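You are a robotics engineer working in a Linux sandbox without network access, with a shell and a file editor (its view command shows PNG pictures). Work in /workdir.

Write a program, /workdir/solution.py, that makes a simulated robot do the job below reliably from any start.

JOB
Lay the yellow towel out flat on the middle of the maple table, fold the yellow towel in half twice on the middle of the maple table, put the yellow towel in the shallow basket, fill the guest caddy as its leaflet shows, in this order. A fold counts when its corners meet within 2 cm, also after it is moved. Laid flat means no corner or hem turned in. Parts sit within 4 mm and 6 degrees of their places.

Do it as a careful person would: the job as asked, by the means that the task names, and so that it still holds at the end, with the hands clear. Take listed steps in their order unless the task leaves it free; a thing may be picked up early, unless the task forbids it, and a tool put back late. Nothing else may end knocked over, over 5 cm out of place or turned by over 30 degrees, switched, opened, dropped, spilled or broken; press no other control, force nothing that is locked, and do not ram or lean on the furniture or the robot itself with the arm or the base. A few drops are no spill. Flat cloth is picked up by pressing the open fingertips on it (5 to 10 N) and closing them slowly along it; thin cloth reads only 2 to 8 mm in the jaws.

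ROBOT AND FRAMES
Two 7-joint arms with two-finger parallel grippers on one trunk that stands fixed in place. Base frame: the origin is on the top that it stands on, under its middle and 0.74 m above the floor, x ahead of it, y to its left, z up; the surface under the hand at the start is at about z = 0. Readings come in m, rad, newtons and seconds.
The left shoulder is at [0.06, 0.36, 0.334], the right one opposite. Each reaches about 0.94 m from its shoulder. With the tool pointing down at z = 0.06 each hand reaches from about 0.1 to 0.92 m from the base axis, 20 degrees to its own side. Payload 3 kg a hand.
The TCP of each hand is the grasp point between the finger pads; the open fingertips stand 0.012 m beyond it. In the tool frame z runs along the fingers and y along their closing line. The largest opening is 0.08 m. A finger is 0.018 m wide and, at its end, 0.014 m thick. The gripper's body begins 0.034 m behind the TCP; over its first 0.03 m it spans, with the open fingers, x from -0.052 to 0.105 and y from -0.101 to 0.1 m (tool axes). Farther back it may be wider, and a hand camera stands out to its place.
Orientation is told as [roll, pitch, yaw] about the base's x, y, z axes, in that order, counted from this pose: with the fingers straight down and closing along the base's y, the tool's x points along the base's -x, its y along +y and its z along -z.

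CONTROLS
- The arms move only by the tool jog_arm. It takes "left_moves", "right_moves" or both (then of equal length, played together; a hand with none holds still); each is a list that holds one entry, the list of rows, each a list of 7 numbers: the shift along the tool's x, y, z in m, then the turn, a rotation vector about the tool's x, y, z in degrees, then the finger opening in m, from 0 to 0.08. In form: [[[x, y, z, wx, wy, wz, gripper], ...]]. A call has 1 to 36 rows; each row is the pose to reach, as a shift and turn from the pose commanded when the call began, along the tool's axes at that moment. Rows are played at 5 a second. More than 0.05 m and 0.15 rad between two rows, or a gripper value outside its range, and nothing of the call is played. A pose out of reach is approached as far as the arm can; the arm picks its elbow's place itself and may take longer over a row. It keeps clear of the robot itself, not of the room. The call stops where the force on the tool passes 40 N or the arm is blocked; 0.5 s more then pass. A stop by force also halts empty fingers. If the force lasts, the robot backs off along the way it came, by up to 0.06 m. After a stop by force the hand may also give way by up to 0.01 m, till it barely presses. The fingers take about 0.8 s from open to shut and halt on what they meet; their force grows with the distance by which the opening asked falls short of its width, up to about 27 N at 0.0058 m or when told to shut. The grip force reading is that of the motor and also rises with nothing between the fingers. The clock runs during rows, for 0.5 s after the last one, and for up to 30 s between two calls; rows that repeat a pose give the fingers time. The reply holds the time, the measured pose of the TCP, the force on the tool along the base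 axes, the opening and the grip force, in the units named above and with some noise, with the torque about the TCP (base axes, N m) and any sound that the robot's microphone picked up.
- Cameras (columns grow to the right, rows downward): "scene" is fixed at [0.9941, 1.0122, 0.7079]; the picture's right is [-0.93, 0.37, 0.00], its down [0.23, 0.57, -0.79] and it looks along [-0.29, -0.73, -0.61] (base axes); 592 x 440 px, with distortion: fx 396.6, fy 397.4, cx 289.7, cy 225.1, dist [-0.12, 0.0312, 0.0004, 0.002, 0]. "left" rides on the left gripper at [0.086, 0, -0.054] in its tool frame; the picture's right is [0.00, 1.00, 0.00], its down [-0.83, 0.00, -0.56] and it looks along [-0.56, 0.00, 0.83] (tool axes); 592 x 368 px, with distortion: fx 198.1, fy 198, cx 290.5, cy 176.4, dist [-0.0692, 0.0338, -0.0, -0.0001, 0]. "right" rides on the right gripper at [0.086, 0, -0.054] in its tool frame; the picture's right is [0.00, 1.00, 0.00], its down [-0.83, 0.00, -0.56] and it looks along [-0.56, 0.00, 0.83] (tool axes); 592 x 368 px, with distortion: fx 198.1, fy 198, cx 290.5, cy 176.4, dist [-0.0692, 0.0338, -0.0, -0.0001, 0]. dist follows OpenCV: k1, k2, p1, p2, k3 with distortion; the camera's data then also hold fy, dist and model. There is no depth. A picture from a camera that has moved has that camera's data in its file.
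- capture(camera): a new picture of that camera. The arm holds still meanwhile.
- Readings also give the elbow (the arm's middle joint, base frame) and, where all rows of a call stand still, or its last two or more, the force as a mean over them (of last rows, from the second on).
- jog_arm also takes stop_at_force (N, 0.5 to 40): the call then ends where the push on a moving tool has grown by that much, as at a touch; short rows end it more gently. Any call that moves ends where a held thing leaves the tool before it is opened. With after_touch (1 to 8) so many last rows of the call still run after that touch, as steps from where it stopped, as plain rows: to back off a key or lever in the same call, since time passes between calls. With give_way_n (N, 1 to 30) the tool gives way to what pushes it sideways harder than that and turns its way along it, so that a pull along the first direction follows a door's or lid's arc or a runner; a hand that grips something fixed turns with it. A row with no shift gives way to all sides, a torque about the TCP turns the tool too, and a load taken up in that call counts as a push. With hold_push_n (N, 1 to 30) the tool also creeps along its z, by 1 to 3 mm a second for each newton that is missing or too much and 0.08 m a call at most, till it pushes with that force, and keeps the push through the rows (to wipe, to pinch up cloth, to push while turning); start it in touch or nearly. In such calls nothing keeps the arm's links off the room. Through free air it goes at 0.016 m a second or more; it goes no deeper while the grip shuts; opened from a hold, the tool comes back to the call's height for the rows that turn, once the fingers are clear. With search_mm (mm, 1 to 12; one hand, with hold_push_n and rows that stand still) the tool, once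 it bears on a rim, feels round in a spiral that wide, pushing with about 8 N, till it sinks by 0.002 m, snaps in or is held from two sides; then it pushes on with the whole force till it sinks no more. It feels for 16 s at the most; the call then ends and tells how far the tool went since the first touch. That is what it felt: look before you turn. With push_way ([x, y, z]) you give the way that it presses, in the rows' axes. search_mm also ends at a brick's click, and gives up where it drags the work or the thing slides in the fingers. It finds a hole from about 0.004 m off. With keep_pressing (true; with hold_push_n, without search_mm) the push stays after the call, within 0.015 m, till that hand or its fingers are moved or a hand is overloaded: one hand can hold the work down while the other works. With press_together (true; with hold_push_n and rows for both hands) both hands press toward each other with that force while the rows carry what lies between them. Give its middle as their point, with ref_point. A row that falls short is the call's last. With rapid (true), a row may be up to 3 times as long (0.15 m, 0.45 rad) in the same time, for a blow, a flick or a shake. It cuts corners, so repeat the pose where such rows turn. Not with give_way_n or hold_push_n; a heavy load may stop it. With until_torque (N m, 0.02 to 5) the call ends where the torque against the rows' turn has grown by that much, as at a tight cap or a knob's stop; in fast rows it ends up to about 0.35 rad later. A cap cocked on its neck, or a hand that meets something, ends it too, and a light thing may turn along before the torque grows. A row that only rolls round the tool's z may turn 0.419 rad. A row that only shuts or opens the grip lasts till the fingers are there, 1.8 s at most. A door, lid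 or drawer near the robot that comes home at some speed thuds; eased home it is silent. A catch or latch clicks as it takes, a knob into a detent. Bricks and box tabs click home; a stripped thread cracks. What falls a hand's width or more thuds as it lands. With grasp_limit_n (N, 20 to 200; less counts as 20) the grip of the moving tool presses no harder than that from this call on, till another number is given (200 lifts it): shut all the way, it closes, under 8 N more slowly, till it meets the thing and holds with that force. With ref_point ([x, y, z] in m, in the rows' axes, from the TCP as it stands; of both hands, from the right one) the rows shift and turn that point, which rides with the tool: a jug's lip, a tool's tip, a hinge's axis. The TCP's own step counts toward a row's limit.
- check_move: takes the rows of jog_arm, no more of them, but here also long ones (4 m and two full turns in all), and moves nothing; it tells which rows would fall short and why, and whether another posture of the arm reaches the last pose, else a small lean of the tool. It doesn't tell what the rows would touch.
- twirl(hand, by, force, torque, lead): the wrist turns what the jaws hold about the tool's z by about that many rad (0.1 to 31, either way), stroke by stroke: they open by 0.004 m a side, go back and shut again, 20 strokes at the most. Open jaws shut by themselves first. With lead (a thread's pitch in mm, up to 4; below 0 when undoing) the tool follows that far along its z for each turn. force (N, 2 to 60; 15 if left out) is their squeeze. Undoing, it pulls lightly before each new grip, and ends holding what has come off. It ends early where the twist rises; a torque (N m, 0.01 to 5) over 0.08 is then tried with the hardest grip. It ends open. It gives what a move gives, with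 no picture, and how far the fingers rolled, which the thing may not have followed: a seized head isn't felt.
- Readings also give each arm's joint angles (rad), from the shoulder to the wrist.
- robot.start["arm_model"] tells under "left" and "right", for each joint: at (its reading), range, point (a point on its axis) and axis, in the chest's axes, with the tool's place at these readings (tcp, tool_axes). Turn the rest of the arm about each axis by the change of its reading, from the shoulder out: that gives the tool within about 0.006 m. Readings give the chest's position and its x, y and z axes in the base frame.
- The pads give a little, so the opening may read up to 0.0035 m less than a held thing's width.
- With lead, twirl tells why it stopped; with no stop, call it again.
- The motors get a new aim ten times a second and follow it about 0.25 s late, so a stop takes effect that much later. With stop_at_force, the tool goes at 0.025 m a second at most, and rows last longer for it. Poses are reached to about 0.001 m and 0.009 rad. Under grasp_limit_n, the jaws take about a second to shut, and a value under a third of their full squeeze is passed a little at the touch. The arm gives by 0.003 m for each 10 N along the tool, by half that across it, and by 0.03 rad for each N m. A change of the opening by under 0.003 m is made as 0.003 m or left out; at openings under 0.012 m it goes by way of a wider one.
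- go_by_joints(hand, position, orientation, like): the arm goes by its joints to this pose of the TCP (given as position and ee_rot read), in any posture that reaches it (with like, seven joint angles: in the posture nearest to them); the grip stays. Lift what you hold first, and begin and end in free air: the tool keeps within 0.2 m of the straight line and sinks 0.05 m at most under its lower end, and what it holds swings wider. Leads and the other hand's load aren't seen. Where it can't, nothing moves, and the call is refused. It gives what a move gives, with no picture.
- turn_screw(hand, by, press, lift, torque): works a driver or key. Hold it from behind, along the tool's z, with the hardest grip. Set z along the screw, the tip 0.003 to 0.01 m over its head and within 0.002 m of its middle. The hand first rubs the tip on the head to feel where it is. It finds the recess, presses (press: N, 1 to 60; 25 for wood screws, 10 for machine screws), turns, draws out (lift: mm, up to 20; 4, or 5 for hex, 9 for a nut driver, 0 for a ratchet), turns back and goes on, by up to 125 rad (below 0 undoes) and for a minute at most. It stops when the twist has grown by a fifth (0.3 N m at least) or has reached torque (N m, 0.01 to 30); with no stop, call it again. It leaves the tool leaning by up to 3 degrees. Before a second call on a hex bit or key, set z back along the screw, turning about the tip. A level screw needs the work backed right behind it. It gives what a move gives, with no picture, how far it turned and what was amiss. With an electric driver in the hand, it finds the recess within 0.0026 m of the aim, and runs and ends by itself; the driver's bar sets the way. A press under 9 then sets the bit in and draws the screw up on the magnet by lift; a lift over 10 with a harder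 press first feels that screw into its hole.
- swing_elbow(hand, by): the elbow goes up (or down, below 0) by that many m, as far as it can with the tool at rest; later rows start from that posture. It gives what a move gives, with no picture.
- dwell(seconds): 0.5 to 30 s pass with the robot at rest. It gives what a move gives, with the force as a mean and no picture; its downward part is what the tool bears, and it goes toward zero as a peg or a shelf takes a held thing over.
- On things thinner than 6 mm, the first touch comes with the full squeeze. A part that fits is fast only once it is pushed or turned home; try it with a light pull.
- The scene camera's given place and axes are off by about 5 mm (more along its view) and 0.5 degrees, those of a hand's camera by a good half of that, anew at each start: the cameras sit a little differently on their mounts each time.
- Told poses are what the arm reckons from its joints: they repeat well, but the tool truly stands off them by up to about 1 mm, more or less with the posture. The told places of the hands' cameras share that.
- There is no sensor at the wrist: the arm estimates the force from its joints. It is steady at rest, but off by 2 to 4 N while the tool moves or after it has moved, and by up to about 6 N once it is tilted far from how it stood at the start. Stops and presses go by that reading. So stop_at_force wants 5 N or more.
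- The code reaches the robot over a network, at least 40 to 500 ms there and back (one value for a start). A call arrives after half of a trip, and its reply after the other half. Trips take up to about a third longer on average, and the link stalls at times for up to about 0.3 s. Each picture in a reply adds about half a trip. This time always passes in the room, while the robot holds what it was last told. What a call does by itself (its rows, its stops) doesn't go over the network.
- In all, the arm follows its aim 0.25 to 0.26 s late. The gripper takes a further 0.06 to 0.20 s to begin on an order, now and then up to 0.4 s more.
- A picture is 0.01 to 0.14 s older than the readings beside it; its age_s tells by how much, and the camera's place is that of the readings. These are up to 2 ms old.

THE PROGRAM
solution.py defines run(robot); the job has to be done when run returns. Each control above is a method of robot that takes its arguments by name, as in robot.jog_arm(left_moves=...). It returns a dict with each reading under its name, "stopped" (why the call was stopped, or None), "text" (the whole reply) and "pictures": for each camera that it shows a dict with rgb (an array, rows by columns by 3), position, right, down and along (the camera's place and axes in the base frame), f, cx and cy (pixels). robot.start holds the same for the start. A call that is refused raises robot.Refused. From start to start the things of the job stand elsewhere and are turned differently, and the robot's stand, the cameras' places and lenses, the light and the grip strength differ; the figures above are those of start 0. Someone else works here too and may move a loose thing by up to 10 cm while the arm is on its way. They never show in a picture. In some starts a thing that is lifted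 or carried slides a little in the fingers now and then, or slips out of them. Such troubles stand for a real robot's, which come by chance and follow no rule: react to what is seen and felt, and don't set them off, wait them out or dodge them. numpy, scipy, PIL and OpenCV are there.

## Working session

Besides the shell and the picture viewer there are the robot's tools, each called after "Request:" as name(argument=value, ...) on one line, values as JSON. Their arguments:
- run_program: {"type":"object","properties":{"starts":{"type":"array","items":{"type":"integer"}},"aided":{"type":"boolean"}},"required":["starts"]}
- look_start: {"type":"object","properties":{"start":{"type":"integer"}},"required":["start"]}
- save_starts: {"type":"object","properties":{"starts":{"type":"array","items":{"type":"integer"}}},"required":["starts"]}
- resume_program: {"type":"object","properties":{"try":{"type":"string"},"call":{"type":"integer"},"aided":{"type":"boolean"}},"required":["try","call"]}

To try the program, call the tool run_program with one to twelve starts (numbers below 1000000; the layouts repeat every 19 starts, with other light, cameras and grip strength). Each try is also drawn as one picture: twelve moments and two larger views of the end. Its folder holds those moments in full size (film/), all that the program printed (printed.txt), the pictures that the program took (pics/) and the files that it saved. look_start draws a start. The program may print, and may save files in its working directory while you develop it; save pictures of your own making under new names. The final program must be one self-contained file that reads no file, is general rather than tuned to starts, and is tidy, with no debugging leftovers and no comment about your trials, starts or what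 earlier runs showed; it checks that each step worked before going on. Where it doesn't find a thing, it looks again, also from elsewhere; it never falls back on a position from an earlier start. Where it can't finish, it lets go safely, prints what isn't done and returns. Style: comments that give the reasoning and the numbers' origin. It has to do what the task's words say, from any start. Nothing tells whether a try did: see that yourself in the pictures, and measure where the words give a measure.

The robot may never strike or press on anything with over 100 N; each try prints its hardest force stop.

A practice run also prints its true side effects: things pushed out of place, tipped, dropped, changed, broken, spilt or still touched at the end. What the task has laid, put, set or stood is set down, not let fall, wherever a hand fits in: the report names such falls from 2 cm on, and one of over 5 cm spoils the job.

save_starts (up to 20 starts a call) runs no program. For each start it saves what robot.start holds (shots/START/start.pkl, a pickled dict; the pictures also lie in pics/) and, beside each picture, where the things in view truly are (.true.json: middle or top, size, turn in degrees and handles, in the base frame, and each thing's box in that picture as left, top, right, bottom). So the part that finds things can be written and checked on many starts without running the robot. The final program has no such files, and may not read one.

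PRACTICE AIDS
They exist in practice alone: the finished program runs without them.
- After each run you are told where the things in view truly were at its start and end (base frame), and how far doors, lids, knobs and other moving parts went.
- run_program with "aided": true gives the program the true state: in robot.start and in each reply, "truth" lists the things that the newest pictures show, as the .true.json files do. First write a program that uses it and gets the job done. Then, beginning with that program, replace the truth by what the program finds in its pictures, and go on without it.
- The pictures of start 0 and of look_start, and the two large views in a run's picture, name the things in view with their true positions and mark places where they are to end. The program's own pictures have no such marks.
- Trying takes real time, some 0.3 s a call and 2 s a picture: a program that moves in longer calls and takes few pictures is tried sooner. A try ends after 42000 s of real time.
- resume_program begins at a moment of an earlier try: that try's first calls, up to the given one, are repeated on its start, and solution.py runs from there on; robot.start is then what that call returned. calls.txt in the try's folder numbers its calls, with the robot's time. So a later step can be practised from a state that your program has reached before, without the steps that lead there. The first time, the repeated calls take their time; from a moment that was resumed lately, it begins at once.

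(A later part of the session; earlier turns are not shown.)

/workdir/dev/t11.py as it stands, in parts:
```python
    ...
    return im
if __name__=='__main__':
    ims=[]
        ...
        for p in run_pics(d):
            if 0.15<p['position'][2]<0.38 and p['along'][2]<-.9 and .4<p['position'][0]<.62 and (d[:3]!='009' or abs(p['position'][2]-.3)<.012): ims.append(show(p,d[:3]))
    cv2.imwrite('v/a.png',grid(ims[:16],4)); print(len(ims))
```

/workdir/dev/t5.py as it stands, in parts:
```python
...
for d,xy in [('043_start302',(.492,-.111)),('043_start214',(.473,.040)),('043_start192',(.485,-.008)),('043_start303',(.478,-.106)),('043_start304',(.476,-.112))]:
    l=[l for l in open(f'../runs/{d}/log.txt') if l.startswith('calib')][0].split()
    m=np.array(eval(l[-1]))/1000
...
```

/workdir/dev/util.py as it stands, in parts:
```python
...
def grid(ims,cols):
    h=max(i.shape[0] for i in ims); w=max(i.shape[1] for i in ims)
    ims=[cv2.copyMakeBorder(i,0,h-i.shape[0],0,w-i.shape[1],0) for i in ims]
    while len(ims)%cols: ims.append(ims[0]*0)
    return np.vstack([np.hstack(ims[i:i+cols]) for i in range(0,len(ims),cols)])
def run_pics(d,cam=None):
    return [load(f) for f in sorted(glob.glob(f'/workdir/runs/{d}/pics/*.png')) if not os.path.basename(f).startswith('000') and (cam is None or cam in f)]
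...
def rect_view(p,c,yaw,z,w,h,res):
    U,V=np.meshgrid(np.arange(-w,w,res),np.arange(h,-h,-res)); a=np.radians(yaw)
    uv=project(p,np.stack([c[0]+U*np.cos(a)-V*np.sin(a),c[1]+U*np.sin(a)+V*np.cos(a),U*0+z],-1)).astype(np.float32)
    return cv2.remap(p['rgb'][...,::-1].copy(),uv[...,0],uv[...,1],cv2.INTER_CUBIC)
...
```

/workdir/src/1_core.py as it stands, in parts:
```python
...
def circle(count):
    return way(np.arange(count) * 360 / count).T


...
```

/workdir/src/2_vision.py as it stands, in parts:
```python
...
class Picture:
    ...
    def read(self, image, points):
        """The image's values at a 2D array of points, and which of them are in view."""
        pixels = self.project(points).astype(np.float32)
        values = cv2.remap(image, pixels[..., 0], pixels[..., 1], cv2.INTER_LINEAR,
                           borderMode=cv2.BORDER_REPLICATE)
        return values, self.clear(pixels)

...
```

Request:
run_program(starts=[191,214,205,198,196,193], aided=true)

```text
start 191: the program ran to its end; ended at 366 s after 146 calls; force stops 0; side effects: towel basket was pushed out of place; picture: runs/047_start191/film.png
truly, at the start (base frame, m): yellow towel middle [0.537, 0.279, 0.022], its own corners [[0.521, 0.218, 0.003], [0.447, 0.337, 0.004], [0.51, 0.342, 0.041], [0.593, 0.185, 0.003]], 29% lying open; middle of the maple table top [0.46, 0.28, 0.0], turned 90.0 degrees; towel basket top [0.512, 0.521, 0.008], turned 81.0 degrees; bamboo guest caddy middle [0.651, 0.011, 0.008], turned 82.0 degrees; mini shampoo middle [0.433, -0.015, 0.043], turned 78.0 degrees; mini lotion middle [0.401, -0.168, 0.043], turned 78.0 degrees; mini body wash middle [0.423, -0.064, 0.043], turned 78.0 degrees; votive candle middle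 [0.412, -0.116, 0.025], turned 78.0 degrees; round guest dish middle [0.498, -0.043, 0.015], turned 78.0 degrees; guest cup middle [0.472, -0.17, 0.039], turned 78.0 degrees; round guest soap middle [0.487, -0.109, 0.015], turned 78.0 degrees; shallow basket middle [0.512, 0.521, 0.023], turned 81.0 degrees; gray toiletry tray middle [0.453, -0.099, 0.007], turned 78.0 degrees; guest caddy leaflet middle [0.201, 0.006, 0.133], turned 78.0 degrees
truly, at the end (base frame, m): yellow towel middle [0.541, 0.383, 0.015], its own corners [[0.515, 0.187, 0.004], [0.578, 0.328, 0.007], [0.627, 0.52, 0.02], [0.493, 0.269, 0.021]], 37% lying open; middle of the maple table top [0.46, 0.28, 0.0], turned 90.0 degrees; towel basket top [0.235, 0.588, 0.008], turned 1.0 degrees; bamboo guest caddy middle [0.65, -0.058, 0.008], turned 82.0 degrees; mini shampoo middle [0.433, -0.015, 0.043], turned 78.0 degrees; mini lotion middle [0.401, -0.168, 0.043], turned 78.0 degrees; mini body wash middle [0.423, -0.064, 0.043], turned 78.0 degrees; votive candle middle [0.412, -0.116, 0.025], turned 78.0 degrees; round guest dish middle [0.498, -0.043, 0.015], turned 78.0 degrees; guest cup middle [0.472, -0.17, 0.039], turned 78.0 degrees; round guest soap middle [0.487, -0.109, 0.015], turned 78.0 degrees; red t-shirt middle [0.347, -0.361, 0.036], its own corners (two of the hem, then the upper outer ends) [[0.426, -0.357, 0.005], [0.354, -0.365, 0.005], [0.298, -0.263, 0.005], [0.402, -0.438, 0.005]], the middle of its top edge [0.263, -0.338, 0.009], 20% lying open; small wash tub middle [0.35, -0.352, 0.023], turned 90.0 degrees; shallow basket middle [0.235, 0.588, 0.023], turned 1.0 degrees
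Trouble: a pinch came up empty.
Trouble: a pinch came up empty.
Trouble: a pinch came up empty.
Trouble: a pinch came up empty.
Trouble: a pinch came up empty.
Trouble: a pinch came up empty.
TROUBLE the towel would not lie flat
t 365.4 2228

start 214: the program ran to its end; ended at 75 s after 36 calls; force stops 0; side effects: towel basket was pushed out of place; picture: runs/047_start214/film.png
truly, at the start (base frame, m): yellow towel middle [0.537, 0.329, 0.022], its own corners [[0.521, 0.268, 0.003], [0.447, 0.387, 0.004], [0.51, 0.392, 0.041], [0.593, 0.235, 0.003]], 29% lying open; middle of the maple table top [0.46, 0.33, 0.0], turned 90.0 degrees; towel basket top [0.484, 0.58, 0.008], turned 95.0 degrees; bamboo guest caddy middle [0.635, 0.047, 0.008], turned -103.0 degrees; mini shampoo middle [0.402, 0.048, 0.043], turned 95.0 degrees; mini lotion middle [0.414, -0.107, 0.043], turned 95.0 degrees; mini body wash middle [0.406, -0.002, 0.043], turned 95.0 degrees; votive candle middle [0.41, -0.055, 0.025], turned 95.0 degrees; round guest dish middle [0.473, 0.04, 0.015], turned 95.0 degrees; guest cup middle [0.483, -0.09, 0.039], turned 95.0 degrees; round guest soap middle [0.48, -0.027, 0.015], turned 95.0 degrees; gray toiletry tray middle [0.445, -0.027, 0.007], turned 95.0 degrees; shallow basket middle [0.484, 0.58, 0.023], turned 95.0 degrees; guest caddy leaflet middle [0.198, 0.057, 0.133], turned 85.0 degrees; red t-shirt middle [0.347, -0.311, 0.036], its own corners (two of the hem, then the upper outer ends) [[0.426, -0.307, 0.005], [0.354, -0.315, 0.005], [0.298, -0.213, 0.005], [0.402, -0.388, 0.005]], the middle of its top edge [0.263, -0.288, 0.009], 20% lying open; small wash tub middle [0.35, -0.302, 0.023], turned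 90.0 degrees
truly, at the end (base frame, m): yellow towel middle [0.537, 0.329, 0.022], its own corners [[0.521, 0.268, 0.003], [0.447, 0.387, 0.004], [0.51, 0.392, 0.041], [0.593, 0.235, 0.003]], 29% lying open; middle of the maple table top [0.46, 0.33, 0.0], turned 90.0 degrees; towel basket top [0.237, 0.594, 0.008], turned 2.0 degrees; bamboo guest caddy middle [0.632, -0.053, 0.008], turned -102.0 degrees; mini shampoo middle [0.402, 0.048, 0.043], turned 95.0 degrees; mini lotion middle [0.414, -0.107, 0.043], turned 95.0 degrees; mini body wash middle [0.406, -0.002, 0.043], turned 95.0 degrees; votive candle middle [0.41, -0.055, 0.025], turned 95.0 degrees; round guest dish middle [0.473, 0.04, 0.015], turned 95.0 degrees; guest cup middle [0.483, -0.09, 0.039], turned 95.0 degrees; round guest soap middle [0.48, -0.027, 0.015], turned 95.0 degrees; gray toiletry tray middle [0.445, -0.027, 0.007], turned 95.0 degrees; guest caddy leaflet middle [0.198, 0.057, 0.133], turned 85.0 degrees; red t-shirt middle [0.347, -0.311, 0.036], its own corners (two of the hem, then the upper outer ends) [[0.426, -0.307, 0.005], [0.354, -0.315, 0.005], [0.298, -0.213, 0.005], [0.402, -0.388, 0.005]], the middle of its top edge [0.263, -0.288, 0.009], 20% lying open; small wash tub middle [0.35, -0.302, 0.023], turned 90.0 degrees
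Trouble: a finger landed on the wall that it should straddle.
Trouble: a hand fell 81 mm short.
Trouble: a hand fell 81 mm short.
TROUBLE a hand fell 81 mm short
t 75 231.1

start 205: the program ran to its end; ended at 212 s after 96 calls; force stops 0; side effects: towel basket was pushed out of place; picture: runs/047_start205/film.png
truly, at the start (base frame, m): yellow towel middle [0.537, -0.121, 0.022], its own corners [[0.521, -0.182, 0.003], [0.447, -0.063, 0.004], [0.51, -0.058, 0.041], [0.593, -0.215, 0.003]], 29% lying open; middle of the maple table top [0.46, -0.12, 0.0], turned 90.0 degrees; towel basket top [0.512, 0.164, 0.008], turned 80.0 degrees; bamboo guest caddy middle [0.65, -0.441, 0.008], turned 85.0 degrees; mini shampoo middle [0.408, -0.402, 0.043], turned 99.0 degrees; mini lotion middle [0.431, -0.556, 0.043], turned 99.0 degrees; mini body wash middle [0.415, -0.451, 0.043], turned 99.0 degrees; votive candle middle [0.423, -0.504, 0.025], turned 99.0 degrees; round guest dish middle [0.479, -0.405, 0.015], turned 99.0 degrees; guest cup middle [0.499, -0.534, 0.039], turned 99.0 degrees; round guest soap middle [0.491, -0.471, 0.015], turned 99.0 degrees; gray toiletry tray middle [0.456, -0.473, 0.007], turned 99.0 degrees; shallow basket middle [0.512, 0.164, 0.023], turned 80.0 degrees; guest caddy leaflet middle [0.235, -0.405, 0.133], turned 89.0 degrees; red t-shirt middle [0.347, -0.761, 0.036], its own corners (two of the hem, then the upper outer ends) [[0.426, -0.757, 0.005], [0.354, -0.765, 0.005], [0.298, -0.663, 0.005], [0.402, -0.838, 0.005]], the middle of its top edge [0.263, -0.738, 0.009], 20% lying open; small wash tub middle [0.35, -0.752, 0.023], turned 90.0 degrees
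truly, at the end (base frame, m): yellow towel middle [0.589, -0.082, 0.003], its own corners [[0.72, -0.292, 0.003], [0.717, 0.125, 0.003], [0.449, 0.116, 0.003], [0.448, -0.281, 0.003]], 99% lying open; middle of the maple table top [0.46, -0.12, 0.0], turned 90.0 degrees; towel basket top [0.226, 0.116, 0.008], turned 178.0 degrees; bamboo guest caddy middle [0.65, -0.441, 0.008], turned 85.0 degrees; mini shampoo middle [0.408, -0.402, 0.043], turned 99.0 degrees; mini lotion middle [0.431, -0.556, 0.043], turned 99.0 degrees; mini body wash middle [0.415, -0.451, 0.043], turned 99.0 degrees; votive candle middle [0.423, -0.504, 0.025], turned 99.0 degrees; round guest dish middle [0.479, -0.405, 0.015], turned 99.0 degrees; guest cup middle [0.499, -0.534, 0.039], turned 99.0 degrees; round guest soap middle [0.491, -0.471, 0.015], turned 99.0 degrees; gray toiletry tray middle [0.456, -0.473, 0.007], turned 99.0 degrees; guest caddy leaflet middle [0.235, -0.405, 0.133], turned 89.0 degrees; red t-shirt middle [0.347, -0.761, 0.036], its own corners (two of the hem, then the upper outer ends) [[0.426, -0.757, 0.005], [0.354, -0.765, 0.005], [0.298, -0.663, 0.005], [0.402, -0.838, 0.005]], the middle of its top edge [0.263, -0.738, 0.009], 20% lying open; small wash tub middle [0.35, -0.752, 0.023], turned 90.0 degrees
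Trouble: a pinch came up empty.
t 210.9 1400

start 198: the program ran to its end; ended at 229 s after 107 calls; force stops 0; side effects: towel basket was pushed out of place; picture: runs/047_start198/film.png
truly, at the start (base frame, m): yellow towel middle [0.537, 0.179, 0.022], its own corners [[0.521, 0.118, 0.003], [0.447, 0.237, 0.004], [0.508, 0.241, 0.041], [0.594, 0.086, 0.003]], 29% lying open; middle of the maple table top [0.46, 0.18, 0.0], turned 90.0 degrees; towel basket top [0.499, 0.412, 0.008], turned 100.0 degrees; bamboo guest caddy middle [0.655, -0.199, 0.008], turned -104.0 degrees; mini shampoo middle [0.421, -0.107, 0.043], turned 82.0 degrees; mini lotion middle [0.4, -0.261, 0.043], turned 82.0 degrees; mini body wash middle [0.414, -0.156, 0.043], turned 82.0 degrees; votive candle middle [0.407, -0.209, 0.025], turned 82.0 degrees; round guest dish middle [0.488, -0.13, 0.015], turned 82.0 degrees; guest cup middle [0.471, -0.259, 0.039], turned 82.0 degrees; round guest soap middle [0.481, -0.196, 0.015], turned 82.0 degrees; gray toiletry tray middle [0.447, -0.189, 0.007], turned 82.0 degrees; shallow basket middle [0.499, 0.412, 0.023], turned 100.0 degrees; guest caddy leaflet middle [0.211, -0.046, 0.133], turned 97.0 degrees; red t-shirt middle [0.347, -0.461, 0.036], its own corners (two of the hem, then the upper outer ends) [[0.426, -0.457, 0.005], [0.354, -0.465, 0.005], [0.298, -0.363, 0.005], [0.402, -0.538, 0.005]], the middle of its top edge [0.263, -0.438, 0.009], 20% lying open; small wash tub middle [0.35, -0.452, 0.023], turned 90.0 degrees
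truly, at the end (base frame, m): yellow towel middle [0.584, 0.187, 0.003], its own corners [[0.717, -0.02, 0.003], [0.709, 0.395, 0.003], [0.441, 0.379, 0.003], [0.449, -0.012, 0.003]], 97% lying open; middle of the maple table top [0.46, 0.18, 0.0], turned 90.0 degrees; bamboo guest caddy middle [0.655, -0.199, 0.008], turned -104.0 degrees; mini shampoo middle [0.421, -0.107, 0.043], turned 82.0 degrees; mini lotion middle [0.4, -0.261, 0.043], turned 82.0 degrees; mini body wash middle [0.414, -0.156, 0.043], turned 82.0 degrees; votive candle middle [0.407, -0.209, 0.025], turned 82.0 degrees; round guest dish middle [0.488, -0.13, 0.015], turned 82.0 degrees; guest cup middle [0.471, -0.259, 0.039], turned 82.0 degrees; round guest soap middle [0.481, -0.196, 0.015], turned 82.0 degrees; gray toiletry tray middle [0.447, -0.189, 0.007], turned 82.0 degrees; red t-shirt middle [0.347, -0.461, 0.036], its own corners (two of the hem, then the upper outer ends) [[0.426, -0.457, 0.005], [0.354, -0.465, 0.005], [0.298, -0.363, 0.005], [0.402, -0.538, 0.005]], the middle of its top edge [0.263, -0.438, 0.009], 20% lying open; small wash tub middle [0.35, -0.452, 0.023], turned 90.0 degrees; guest caddy leaflet middle [0.211, -0.046, 0.133], turned 97.0 degrees
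t 227.8 1539

start 196: the program ran to its end; ended at 322 s after 151 calls; force stops 0; side effects: towel basket was pushed out of place; picture: runs/047_start196/film.png
truly, at the start (base frame, m): yellow towel middle [0.537, 0.079, 0.022], its own corners [[0.521, 0.018, 0.003], [0.447, 0.137, 0.004], [0.51, 0.142, 0.041], [0.593, -0.015, 0.003]], 29% lying open; middle of the maple table top [0.46, 0.08, 0.0], turned 90.0 degrees; towel basket top [0.529, 0.389, 0.008], turned 107.0 degrees; bamboo guest caddy middle [0.64, -0.317, 0.008], turned -95.0 degrees; mini shampoo middle [0.408, -0.192, 0.043], turned 90.0 degrees; mini lotion middle [0.408, -0.348, 0.043], turned 90.0 degrees; mini body wash middle [0.408, -0.242, 0.043], turned 90.0 degrees; votive candle middle [0.408, -0.295, 0.025], turned 90.0 degrees; round guest dish middle [0.478, -0.206, 0.015], turned 90.0 degrees; guest cup middle [0.478, -0.336, 0.039], turned 90.0 degrees; round guest soap middle [0.48, -0.273, 0.015], turned 90.0 degrees; gray toiletry tray middle [0.445, -0.27, 0.007], turned 90.0 degrees; guest caddy leaflet middle [0.247, -0.148, 0.133], turned 87.0 degrees; shallow basket middle [0.529, 0.389, 0.023], turned 107.0 degrees; red t-shirt middle [0.347, -0.561, 0.036], its own corners (two of the hem, then the upper outer ends) [[0.426, -0.557, 0.005], [0.354, -0.565, 0.005], [0.298, -0.463, 0.005], [0.402, -0.638, 0.005]], the middle of its top edge [0.263, -0.538, 0.009], 20% lying open; small wash tub middle [0.35, -0.552, 0.023], turned 90.0 degrees
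truly, at the end (base frame, m): yellow towel middle [0.628, 0.116, 0.002], its own corners [[0.764, 0.299, -0.033], [0.751, -0.096, 0.003], [0.481, -0.066, 0.003], [0.516, 0.328, 0.006]], 94% lying open; middle of the maple table top [0.46, 0.08, 0.0], turned 90.0 degrees; towel basket top [0.282, 0.403, 0.008], turned 180.0 degrees; bamboo guest caddy middle [0.64, -0.317, 0.008], turned -95.0 degrees; mini shampoo middle [0.408, -0.192, 0.043], turned 90.0 degrees; mini lotion middle [0.408, -0.348, 0.043], turned 90.0 degrees; mini body wash middle [0.408, -0.242, 0.043], turned 90.0 degrees; votive candle middle [0.408, -0.295, 0.025], turned 90.0 degrees; round guest dish middle [0.478, -0.206, 0.015], turned 90.0 degrees; guest cup middle [0.478, -0.336, 0.039], turned 90.0 degrees; round guest soap middle [0.48, -0.273, 0.015], turned 90.0 degrees; red t-shirt middle [0.347, -0.561, 0.036], its own corners (two of the hem, then the upper outer ends) [[0.426, -0.557, 0.005], [0.354, -0.565, 0.005], [0.298, -0.463, 0.005], [0.402, -0.638, 0.005]], the middle of its top edge [0.263, -0.538, 0.009], 20% lying open; small wash tub middle [0.35, -0.552, 0.023], turned 90.0 degrees; shallow basket middle [0.282, 0.403, 0.023], turned 180.0 degrees; small towel tub middle [0.281, 0.68, 0.023], turned 91.0 degrees; gray toiletry tray middle [0.445, -0.27, 0.007], turned 90.0 degrees
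Trouble: a pinch came up empty.
Trouble: a pinch came up empty.
Trouble: a pinch came up empty.
Trouble: a pinch came up empty.
TROUBLE the towel would not lie flat
t 321.5 2393

start 193: the program ran to its end; ended at 249 s after 111 calls; force stops 0; side effects: towel basket was pushed out of place; picture: runs/047_start193/film.png
truly, at the start (base frame, m): yellow towel middle [0.537, 0.179, 0.022], its own corners [[0.521, 0.118, 0.003], [0.447, 0.237, 0.004], [0.51, 0.242, 0.041], [0.593, 0.085, 0.003]], 29% lying open; middle of the maple table top [0.46, 0.18, 0.0], turned 90.0 degrees; towel basket top [0.534, 0.545, 0.008], turned 103.0 degrees; bamboo guest caddy middle [0.636, -0.131, 0.008], turned -83.0 degrees; mini shampoo middle [0.419, -0.094, 0.043], turned 93.0 degrees; mini lotion middle [0.427, -0.25, 0.043], turned 93.0 degrees; mini body wash middle [0.422, -0.144, 0.043], turned 93.0 degrees; votive candle middle [0.425, -0.197, 0.025], turned 93.0 degrees; round guest dish middle [0.49, -0.105, 0.015], turned 93.0 degrees; guest cup middle [0.497, -0.235, 0.039], turned 93.0 degrees; round guest soap middle [0.495, -0.172, 0.015], turned 93.0 degrees; gray toiletry tray middle [0.46, -0.17, 0.007], turned 93.0 degrees; shallow basket middle [0.534, 0.545, 0.023], turned 103.0 degrees; red t-shirt middle [0.347, -0.461, 0.036], its own corners (two of the hem, then the upper outer ends) [[0.426, -0.457, 0.005], [0.354, -0.465, 0.005], [0.298, -0.363, 0.005], [0.402, -0.538, 0.005]], the middle of its top edge [0.263, -0.438, 0.009], 20% lying open
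truly, at the end (base frame, m): yellow towel middle [0.606, 0.224, 0.022], its own corners [[0.56, 0.119, 0.005], [0.624, 0.272, 0.043], [0.531, 0.184, 0.009], [0.606, 0.184, 0.006]], 22% lying open; middle of the maple table top [0.46, 0.18, 0.0], turned 90.0 degrees; towel basket top [0.281, 0.506, 0.008], turned 2.0 degrees; bamboo guest caddy middle [0.636, -0.131, 0.008], turned -83.0 degrees; mini shampoo middle [0.419, -0.094, 0.043], turned 93.0 degrees; mini lotion middle [0.427, -0.25, 0.043], turned 93.0 degrees; mini body wash middle [0.422, -0.144, 0.043], turned 93.0 degrees; votive candle middle [0.425, -0.197, 0.025], turned 93.0 degrees; round guest dish middle [0.49, -0.105, 0.015], turned 93.0 degrees; guest cup middle [0.497, -0.235, 0.039], turned 93.0 degrees; round guest soap middle [0.495, -0.172, 0.015], turned 93.0 degrees; red t-shirt middle [0.347, -0.461, 0.036], its own corners (two of the hem, then the upper outer ends) [[0.426, -0.457, 0.005], [0.354, -0.465, 0.005], [0.298, -0.363, 0.005], [0.402, -0.538, 0.005]], the middle of its top edge [0.263, -0.438, 0.009], 20% lying open; small wash tub middle [0.35, -0.452, 0.023], turned 90.0 degrees; shallow basket middle [0.281, 0.506, 0.023], turned 2.0 degrees; small towel tub middle [0.35, 0.814, 0.023], turned 90.0 degrees
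Trouble: a pinch came up empty.
Trouble: a pinch came up empty.
Trouble: a pinch came up empty.
Trouble: a pinch came up empty.
Trouble: a pinch came up empty.
Trouble: a pinch came up empty.
TROUBLE the towel would not lie flat
t 249.2 1476
```

```bash
cd /workdir; L(){ grep -v merit runs/$1/log.txt | sed 's/np.float64//g; s/array//g; s/  */ /g' | cut -c1-190; }; L 047_start214 | tail -9; echo; L 047_start193 | tail -n +6; echo;  L 047_start205 | tail -n +6
```

```text
slid 0.0112 [0.5,1.3,2.8]
basket now (([0.234, 0.589]), (-88.0)) 52.1
Trouble: a finger landed on the wall that it should straddle.

Trouble: a hand fell 81 mm short.

Trouble: a hand fell 81 mm short.
TROUBLE a hand fell 81 mm short
t 75 231.1

towel plan [0.577,0.221] 0.2405 0.06385
look t=51/152 a0.28 206x157@543,182,72 f46 [[521,118,3],[447,237,4],[510,242,41],[593,85,3]] 0.29
 pinched [518.4,273.7,19.9,6.8]
trailed L=0.463 t=77/380 a1.92 1488x130@699,873,78 f54 [[572,129,29],[552,459,36],[530,411,221],[615,196,26]] 0.28
 pinched [567.2,167.6,20.3,0.0]
Trouble: a pinch came up empty.
look t=111/712 a0.21 186x128@600,228,15 f29 [[565,123,13],[620,274,45],[532,197,23],[602,189,10]] 0.21
 pinched [558.6,155.5,19.5,0.0]
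Trouble: a pinch came up empty.
look t=142/872 a0.21 183x135@599,225,11 f26 [[561,120,15],[621,272,44],[534,187,15],[603,184,8]] 0.22
 pinched [557.8,153.1,21.3,0.0]
Trouble: a pinch came up empty.
look t=171/1019 a0.21 184x140@600,223,10 f32 [[563,120,7],[621,272,44],[532,184,11],[603,186,7]] 0.22
 pinched [557.1,155.7,25.0,0.0]
Trouble: a pinch came up empty.
look t=198/1169 a0.21 181x144@600,224,7 f36 [[562,120,5],[622,274,44],[532,185,9],[605,187,6]] 0.22
 pinched [557.7,153.8,24.6,0.0]
Trouble: a pinch came up empty.
look t=226/1340 a0.21 180x144@599,223,7 f35 [[561,119,5],[623,273,43],[531,184,9],[606,185,6]] 0.22
 pinched [553.8,153.7,24.9,0.0]
Trouble: a pinch came up empty.
TROUBLE the towel would not lie flat
t 249.2 1476

towel plan [0.583,-0.091] -0.07058 -0.2316
look t=50/160 a0.29 209x162@544,-121,73 f33 [[521,-182,3],[447,-63,4],[510,-58,41],[593,-215,3]] 0.29
 pinched [516.6,-29.2,19.4,5.9]
trailed L=0.457 t=78/414 a1.22 1321x110@637,468,80 f81 [[565,-197,12],[535,163,7],[535,109,218],[549,-137,17]] 0.32
 pinched [567.5,-165.3,18.0,5.6]
 taut 0.3673 0.3872 0.4573 0.0056 0.0053
look t=109/684 a0.52 390x174@608,-61,81 f60 [[697,-290,5],[497,59,4],[678,97,39],[486,-167,3]] 0.52
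 hem -3.502 [0.616,-0.229] [0.496,0.056] True True
 pinched [518.2,32.1,16.4,6.6] [616.0,-227.1,18.4,0.0]
Trouble: a pinch came up empty.
look t=144/886 a0.52 388x180@606,-58,83 f61 [[673,-285,21],[495,59,4],[679,101,43],[482,-151,3]] 0.52
 hem -5.446 [0.673,-0.295] [0.494,0.055] True True
 pinched [516.9,31.2,15.3,4.6] [670.5,-263.3,19.4,4.6]
 taut 0.2922 0.3382 0.39 0.0046 0.0042
look t=180/1179 a0.86 409x239@614,-78,88 f19 [[719,-277,36],[692,100,9],[525,139,3],[493,-275,3]] 0.84
 hem -7.916 [0.49,-0.275] [0.524,0.135] True True
 pinched [533.5,99.6,15.6,4.6] [506.0,-246.6,16.3,4.6]
 taut 0.3073 0.3389 0.39 0.0042 0.0042
look t=211/1400 a1.00 408x278@588,-85,90 f8 [[720,-292,3],[717,125,3],[449,116,3],[448,-281,3]] 0.99
t 210.9 1400
```

```bash
cd /workdir; L(){ grep -v merit runs/$1/log.txt | sed 's/np.float64//g; s/array//g; s/  */ /g' | cut -c1-170; }; L 047_start191 | tail -n +10; echo; L 047_start196 | tail -n +7; echo;  L 047_start198 | tail -n +7; sed -n '48,62p' runs/047_start193/calls.txt | cut -c1-200
```

```text
look t=91/289 a0.29 202x166@545,287,79 f35 [[521,218,3],[447,337,4],[510,342,42],[593,185,3]] 0.29
 pinched [518.7,371.1,21.1,6.9]
trailed L=0.466 t=119/523 a1.31 1134x137@652,785,79 f76 [[566,210,12],[522,485,24],[536,491,217],[537,273,18]] 0.3
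 pinched [570.9,243.5,19.1,0.0]
Trouble: a pinch came up empty.
look t=159/851 a0.21 176x150@596,290,171 f44 [[567,212,11],[610,328,42],[527,279,9],[536,276,8]] 0.21
 pinched [628.3,219.9,33.0,6.9]
trailed L=0.366 t=194/1172 a0.64 594x127@571,531,76 f60 [[519,228,11],[586,331,12],[621,541,79],[472,307,20]] 0.3
look t=203/1245 a0.34 307x127@537,393,75 f38 [[519,228,11],[585,332,13],[625,521,16],[473,308,21]] 0.35
 pinched [514.7,257.8,16.4,0.0]
Trouble: a pinch came up empty.
look t=240/1460 a0.34 306x129@538,389,80 f40 [[519,219,4],[588,332,14],[625,520,17],[480,295,21]] 0.35
 pinched [515.8,248.7,16.2,0.0]
Trouble: a pinch came up empty.
look t=273/1643 a0.35 310x129@538,385,81 f41 [[519,211,4],[586,331,14],[626,520,18],[484,288,21]] 0.35
 pinched [515.9,242.1,16.2,0.0]
Trouble: a pinch came up empty.
look t=307/1867 a0.35 314x130@538,378,82 f42 [[517,204,4],[581,329,11],[626,520,18],[486,283,22]] 0.36
 pinched [516.7,235.4,16.4,0.0]
Trouble: a pinch came up empty.
look t=338/2061 a0.36 318x130@538,373,84 f44 [[516,196,4],[580,329,10],[626,520,19],[491,277,21]] 0.36
 pinched [514.8,227.5,16.4,0.0]
Trouble: a pinch came up empty.
TROUBLE the towel would not lie flat
t 365.4 2228

look t=49/160 a0.29 210x163@542,79,74 f33 [[521,18,3],[447,137,4],[510,142,41],[593,-15,3]] 0.29
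 pinched [517.7,171.1,20.7,7.3]
trailed L=0.460 t=76/376 a1.71 1518x132@694,780,78 f72 [[539,19,12],[539,324,15],[533,299,215],[541,82,16]] 0.32
 pinched [550.7,56.8,17.8,0.0]
Trouble: a pinch came up empty.
look t=104/670 a0.24 178x159@588,109,170 f33 [[541,19,10],[616,167,37],[530,92,8],[541,82,10]] 0.23
 pinched [550.8,44.6,22.7,0.0]
Trouble: a pinch came up empty.
look t=130/815 a0.24 178x164@589,109,161 f40 [[535,29,12],[626,165,37],[538,114,10],[544,93,8]] 0.22
 pinched [617.3,37.1,27.6,6.7]
trailed L=0.327 t=160/1113 a0.62 553x147@542,308,70 f73 [[487,3,11],[607,152,3],[645,313,18],[559,124,3]] 0.32
look t=169/1171 a0.40 318x177@496,195,56 f88 [[480,4,12],[603,147,5],[669,287,11],[559,124,3]] 0.39
 pinched [473.6,37.5,18.9,6.5]
trailed L=0.495 t=199/1419 a1.59 1573x129@697,812,79 f91 [[565,308,243],[520,240,4],[565,10,19],[548,351,24]] 0.28
 pinched [563.7,49.2,20.2,8.0]
 taut 0.4053 0.4637 0.4953 0.0027 0.0082
look t=227/1651 a0.56 477x165@632,93,88 f96 [[700,337,3],[516,-7,4],[699,-151,9],[524,191,11]] 0.56
 hem -5.339 [0.514,-0.009] [0.683,0.332] True True
 pinched [693.0,306.1,18.5,6.7] [538.2,10.6,16.4,0.0]
Trouble: a pinch came up empty.
look t=259/1871 a0.58 432x171@635,104,88 f83 [[696,340,3],[515,3,4],[706,-144,10],[530,199,11]] 0.57
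 hem -6.034 [0.513,0.001] [0.691,0.339] True True
 pinched [691.3,306.4,18.3,7.3] [538.2,21.1,16.2,6.9]
 taut 0.2838 0.3225 0.39 0.004 0.0038
look t=296/2218 a0.86 403x234@600,112,85 f59 [[693,293,9],[763,-72,7],[494,-86,3],[516,324,11]] 0.85
 hem -7.789 [0.486,-0.082] [0.513,0.324] True True
 pinched [519.9,291.5,15.7,7.3] [502.1,-59.4,15.7,0.0]
Trouble: a pinch came up empty.
TROUBLE the towel would not lie flat
t 321.5 2393

look t=52/162 a0.29 199x167@547,188,80 f26 [[521,118,3],[447,235,3],[508,238,43],[594,86,3]] 0.29
 pinched [543.0,100.0,27.5,4.4]
trailed L=0.385 t=82/400 a1.22 782x184@573,494,79 f92 [[592,442,55],[562,88,7],[549,167,3],[549,410,56]] 0.46
look t=91/475 a0.48 327x168@539,276,73 f31 [[591,433,10],[562,88,7],[549,167,3],[546,416,4]] 0.48
 pinched [554.4,119.5,15.8,6.8]
trailed L=0.447 t=124/748 a1.86 1480x150@654,869,75 f83 [[568,158,8],[568,394,200],[627,411,3],[560,85,3]] 0.34
 pinched [553.9,117.9,15.8,7.1]
 taut 0.357 0.4462 0.447 0.0065 0.0044
look t=155/1011 a0.57 390x267@693,180,60 f193 [[482,85,6],[704,416,3],[665,269,3],[713,-55,3]] 0.58
 hem -4.871 [0.485,0.089] [0.673,0.401] True True
 pinched [675.9,373.3,17.2,7.5] [513.8,107.9,15.9,6.8]
 taut 0.271 0.3045 0.39 0.0044 0.0058
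look t=192/1297 a0.79 401x228@613,198,93 f25 [[689,7,12],[682,372,12],[515,403,3],[516,-9,6]] 0.78
 hem -7.992 [0.514,-0.001] [0.52,0.403] True True
 pinched [529.1,368.2,17.4,6.5] [526.0,28.2,16.1,8.5]
 taut 0.3 0.3256 0.39 0.0034 0.0044
look t=228/1539 a0.97 402x272@588,189,90 f10 [[717,-20,3],[709,395,3],[441,379,3],[449,-12,3]] 0.97
t 227.8 1539
48 100.8 s jog_arm
49 105.0 s jog_arm
50 106.6 s jog_arm
51 108.0 s jog_arm
52 111.1 s jog_arm
53 111.4 s capture
54 111.8 s capture
55 114.2 s jog_arm
56 116.0 s jog_arm
57 117.4 s jog_arm
58 119.0 s jog_arm
59 123.5 s jog_arm
60 130.9 s jog_arm
61 132.9 s jog_arm
62 136.4 s go_by_joints
```

```bash
cd /workdir; cat > dev/t13.py <<'E'
exec(open('dev/t11.py').read().split("if __name__")[0])
import re
def tops(d): return [p for p in run_pics(d) if 'scene' not in str(p.get('camera','')) and .2<p['position'][2]<.39 and p['along'][2]<-.6 and p['position'][0]<.8]
ims=[]
for s in (191,193,196,205,198):
    d='047_start%d'%s; log=open(f'runs/{d}/log.txt').read().splitlines()
    ps=[p for p in tops(d) if not abs(p['position'][2]-.3)<.003]; k=-1
    for l in log:
        if l.startswith('look') or l.startswith('trailed'): k+=1
        if l.startswith(' pinched'):
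            for v in re.findall(r'\[(.*?)\]',l):
                v=np.array(eval(v)); c=v[:2]/1000
                im=rect_view(ps[k],c,90,.008,.07,.07,.0007); cv2.circle(im,(100,100),33,(0,0,255) if v[3]<2 else (0,255,0),1)
                cv2.putText(im,'%d z%.0f w%.1f'%(s,v[2],v[3]),(3,12),0,.45,(255,255,255)); ims.append(im)
cv2.imwrite('v/a.png',grid(ims,9)); print(len(ims))
E
python3 dev/t13.py
```

```text
42
```

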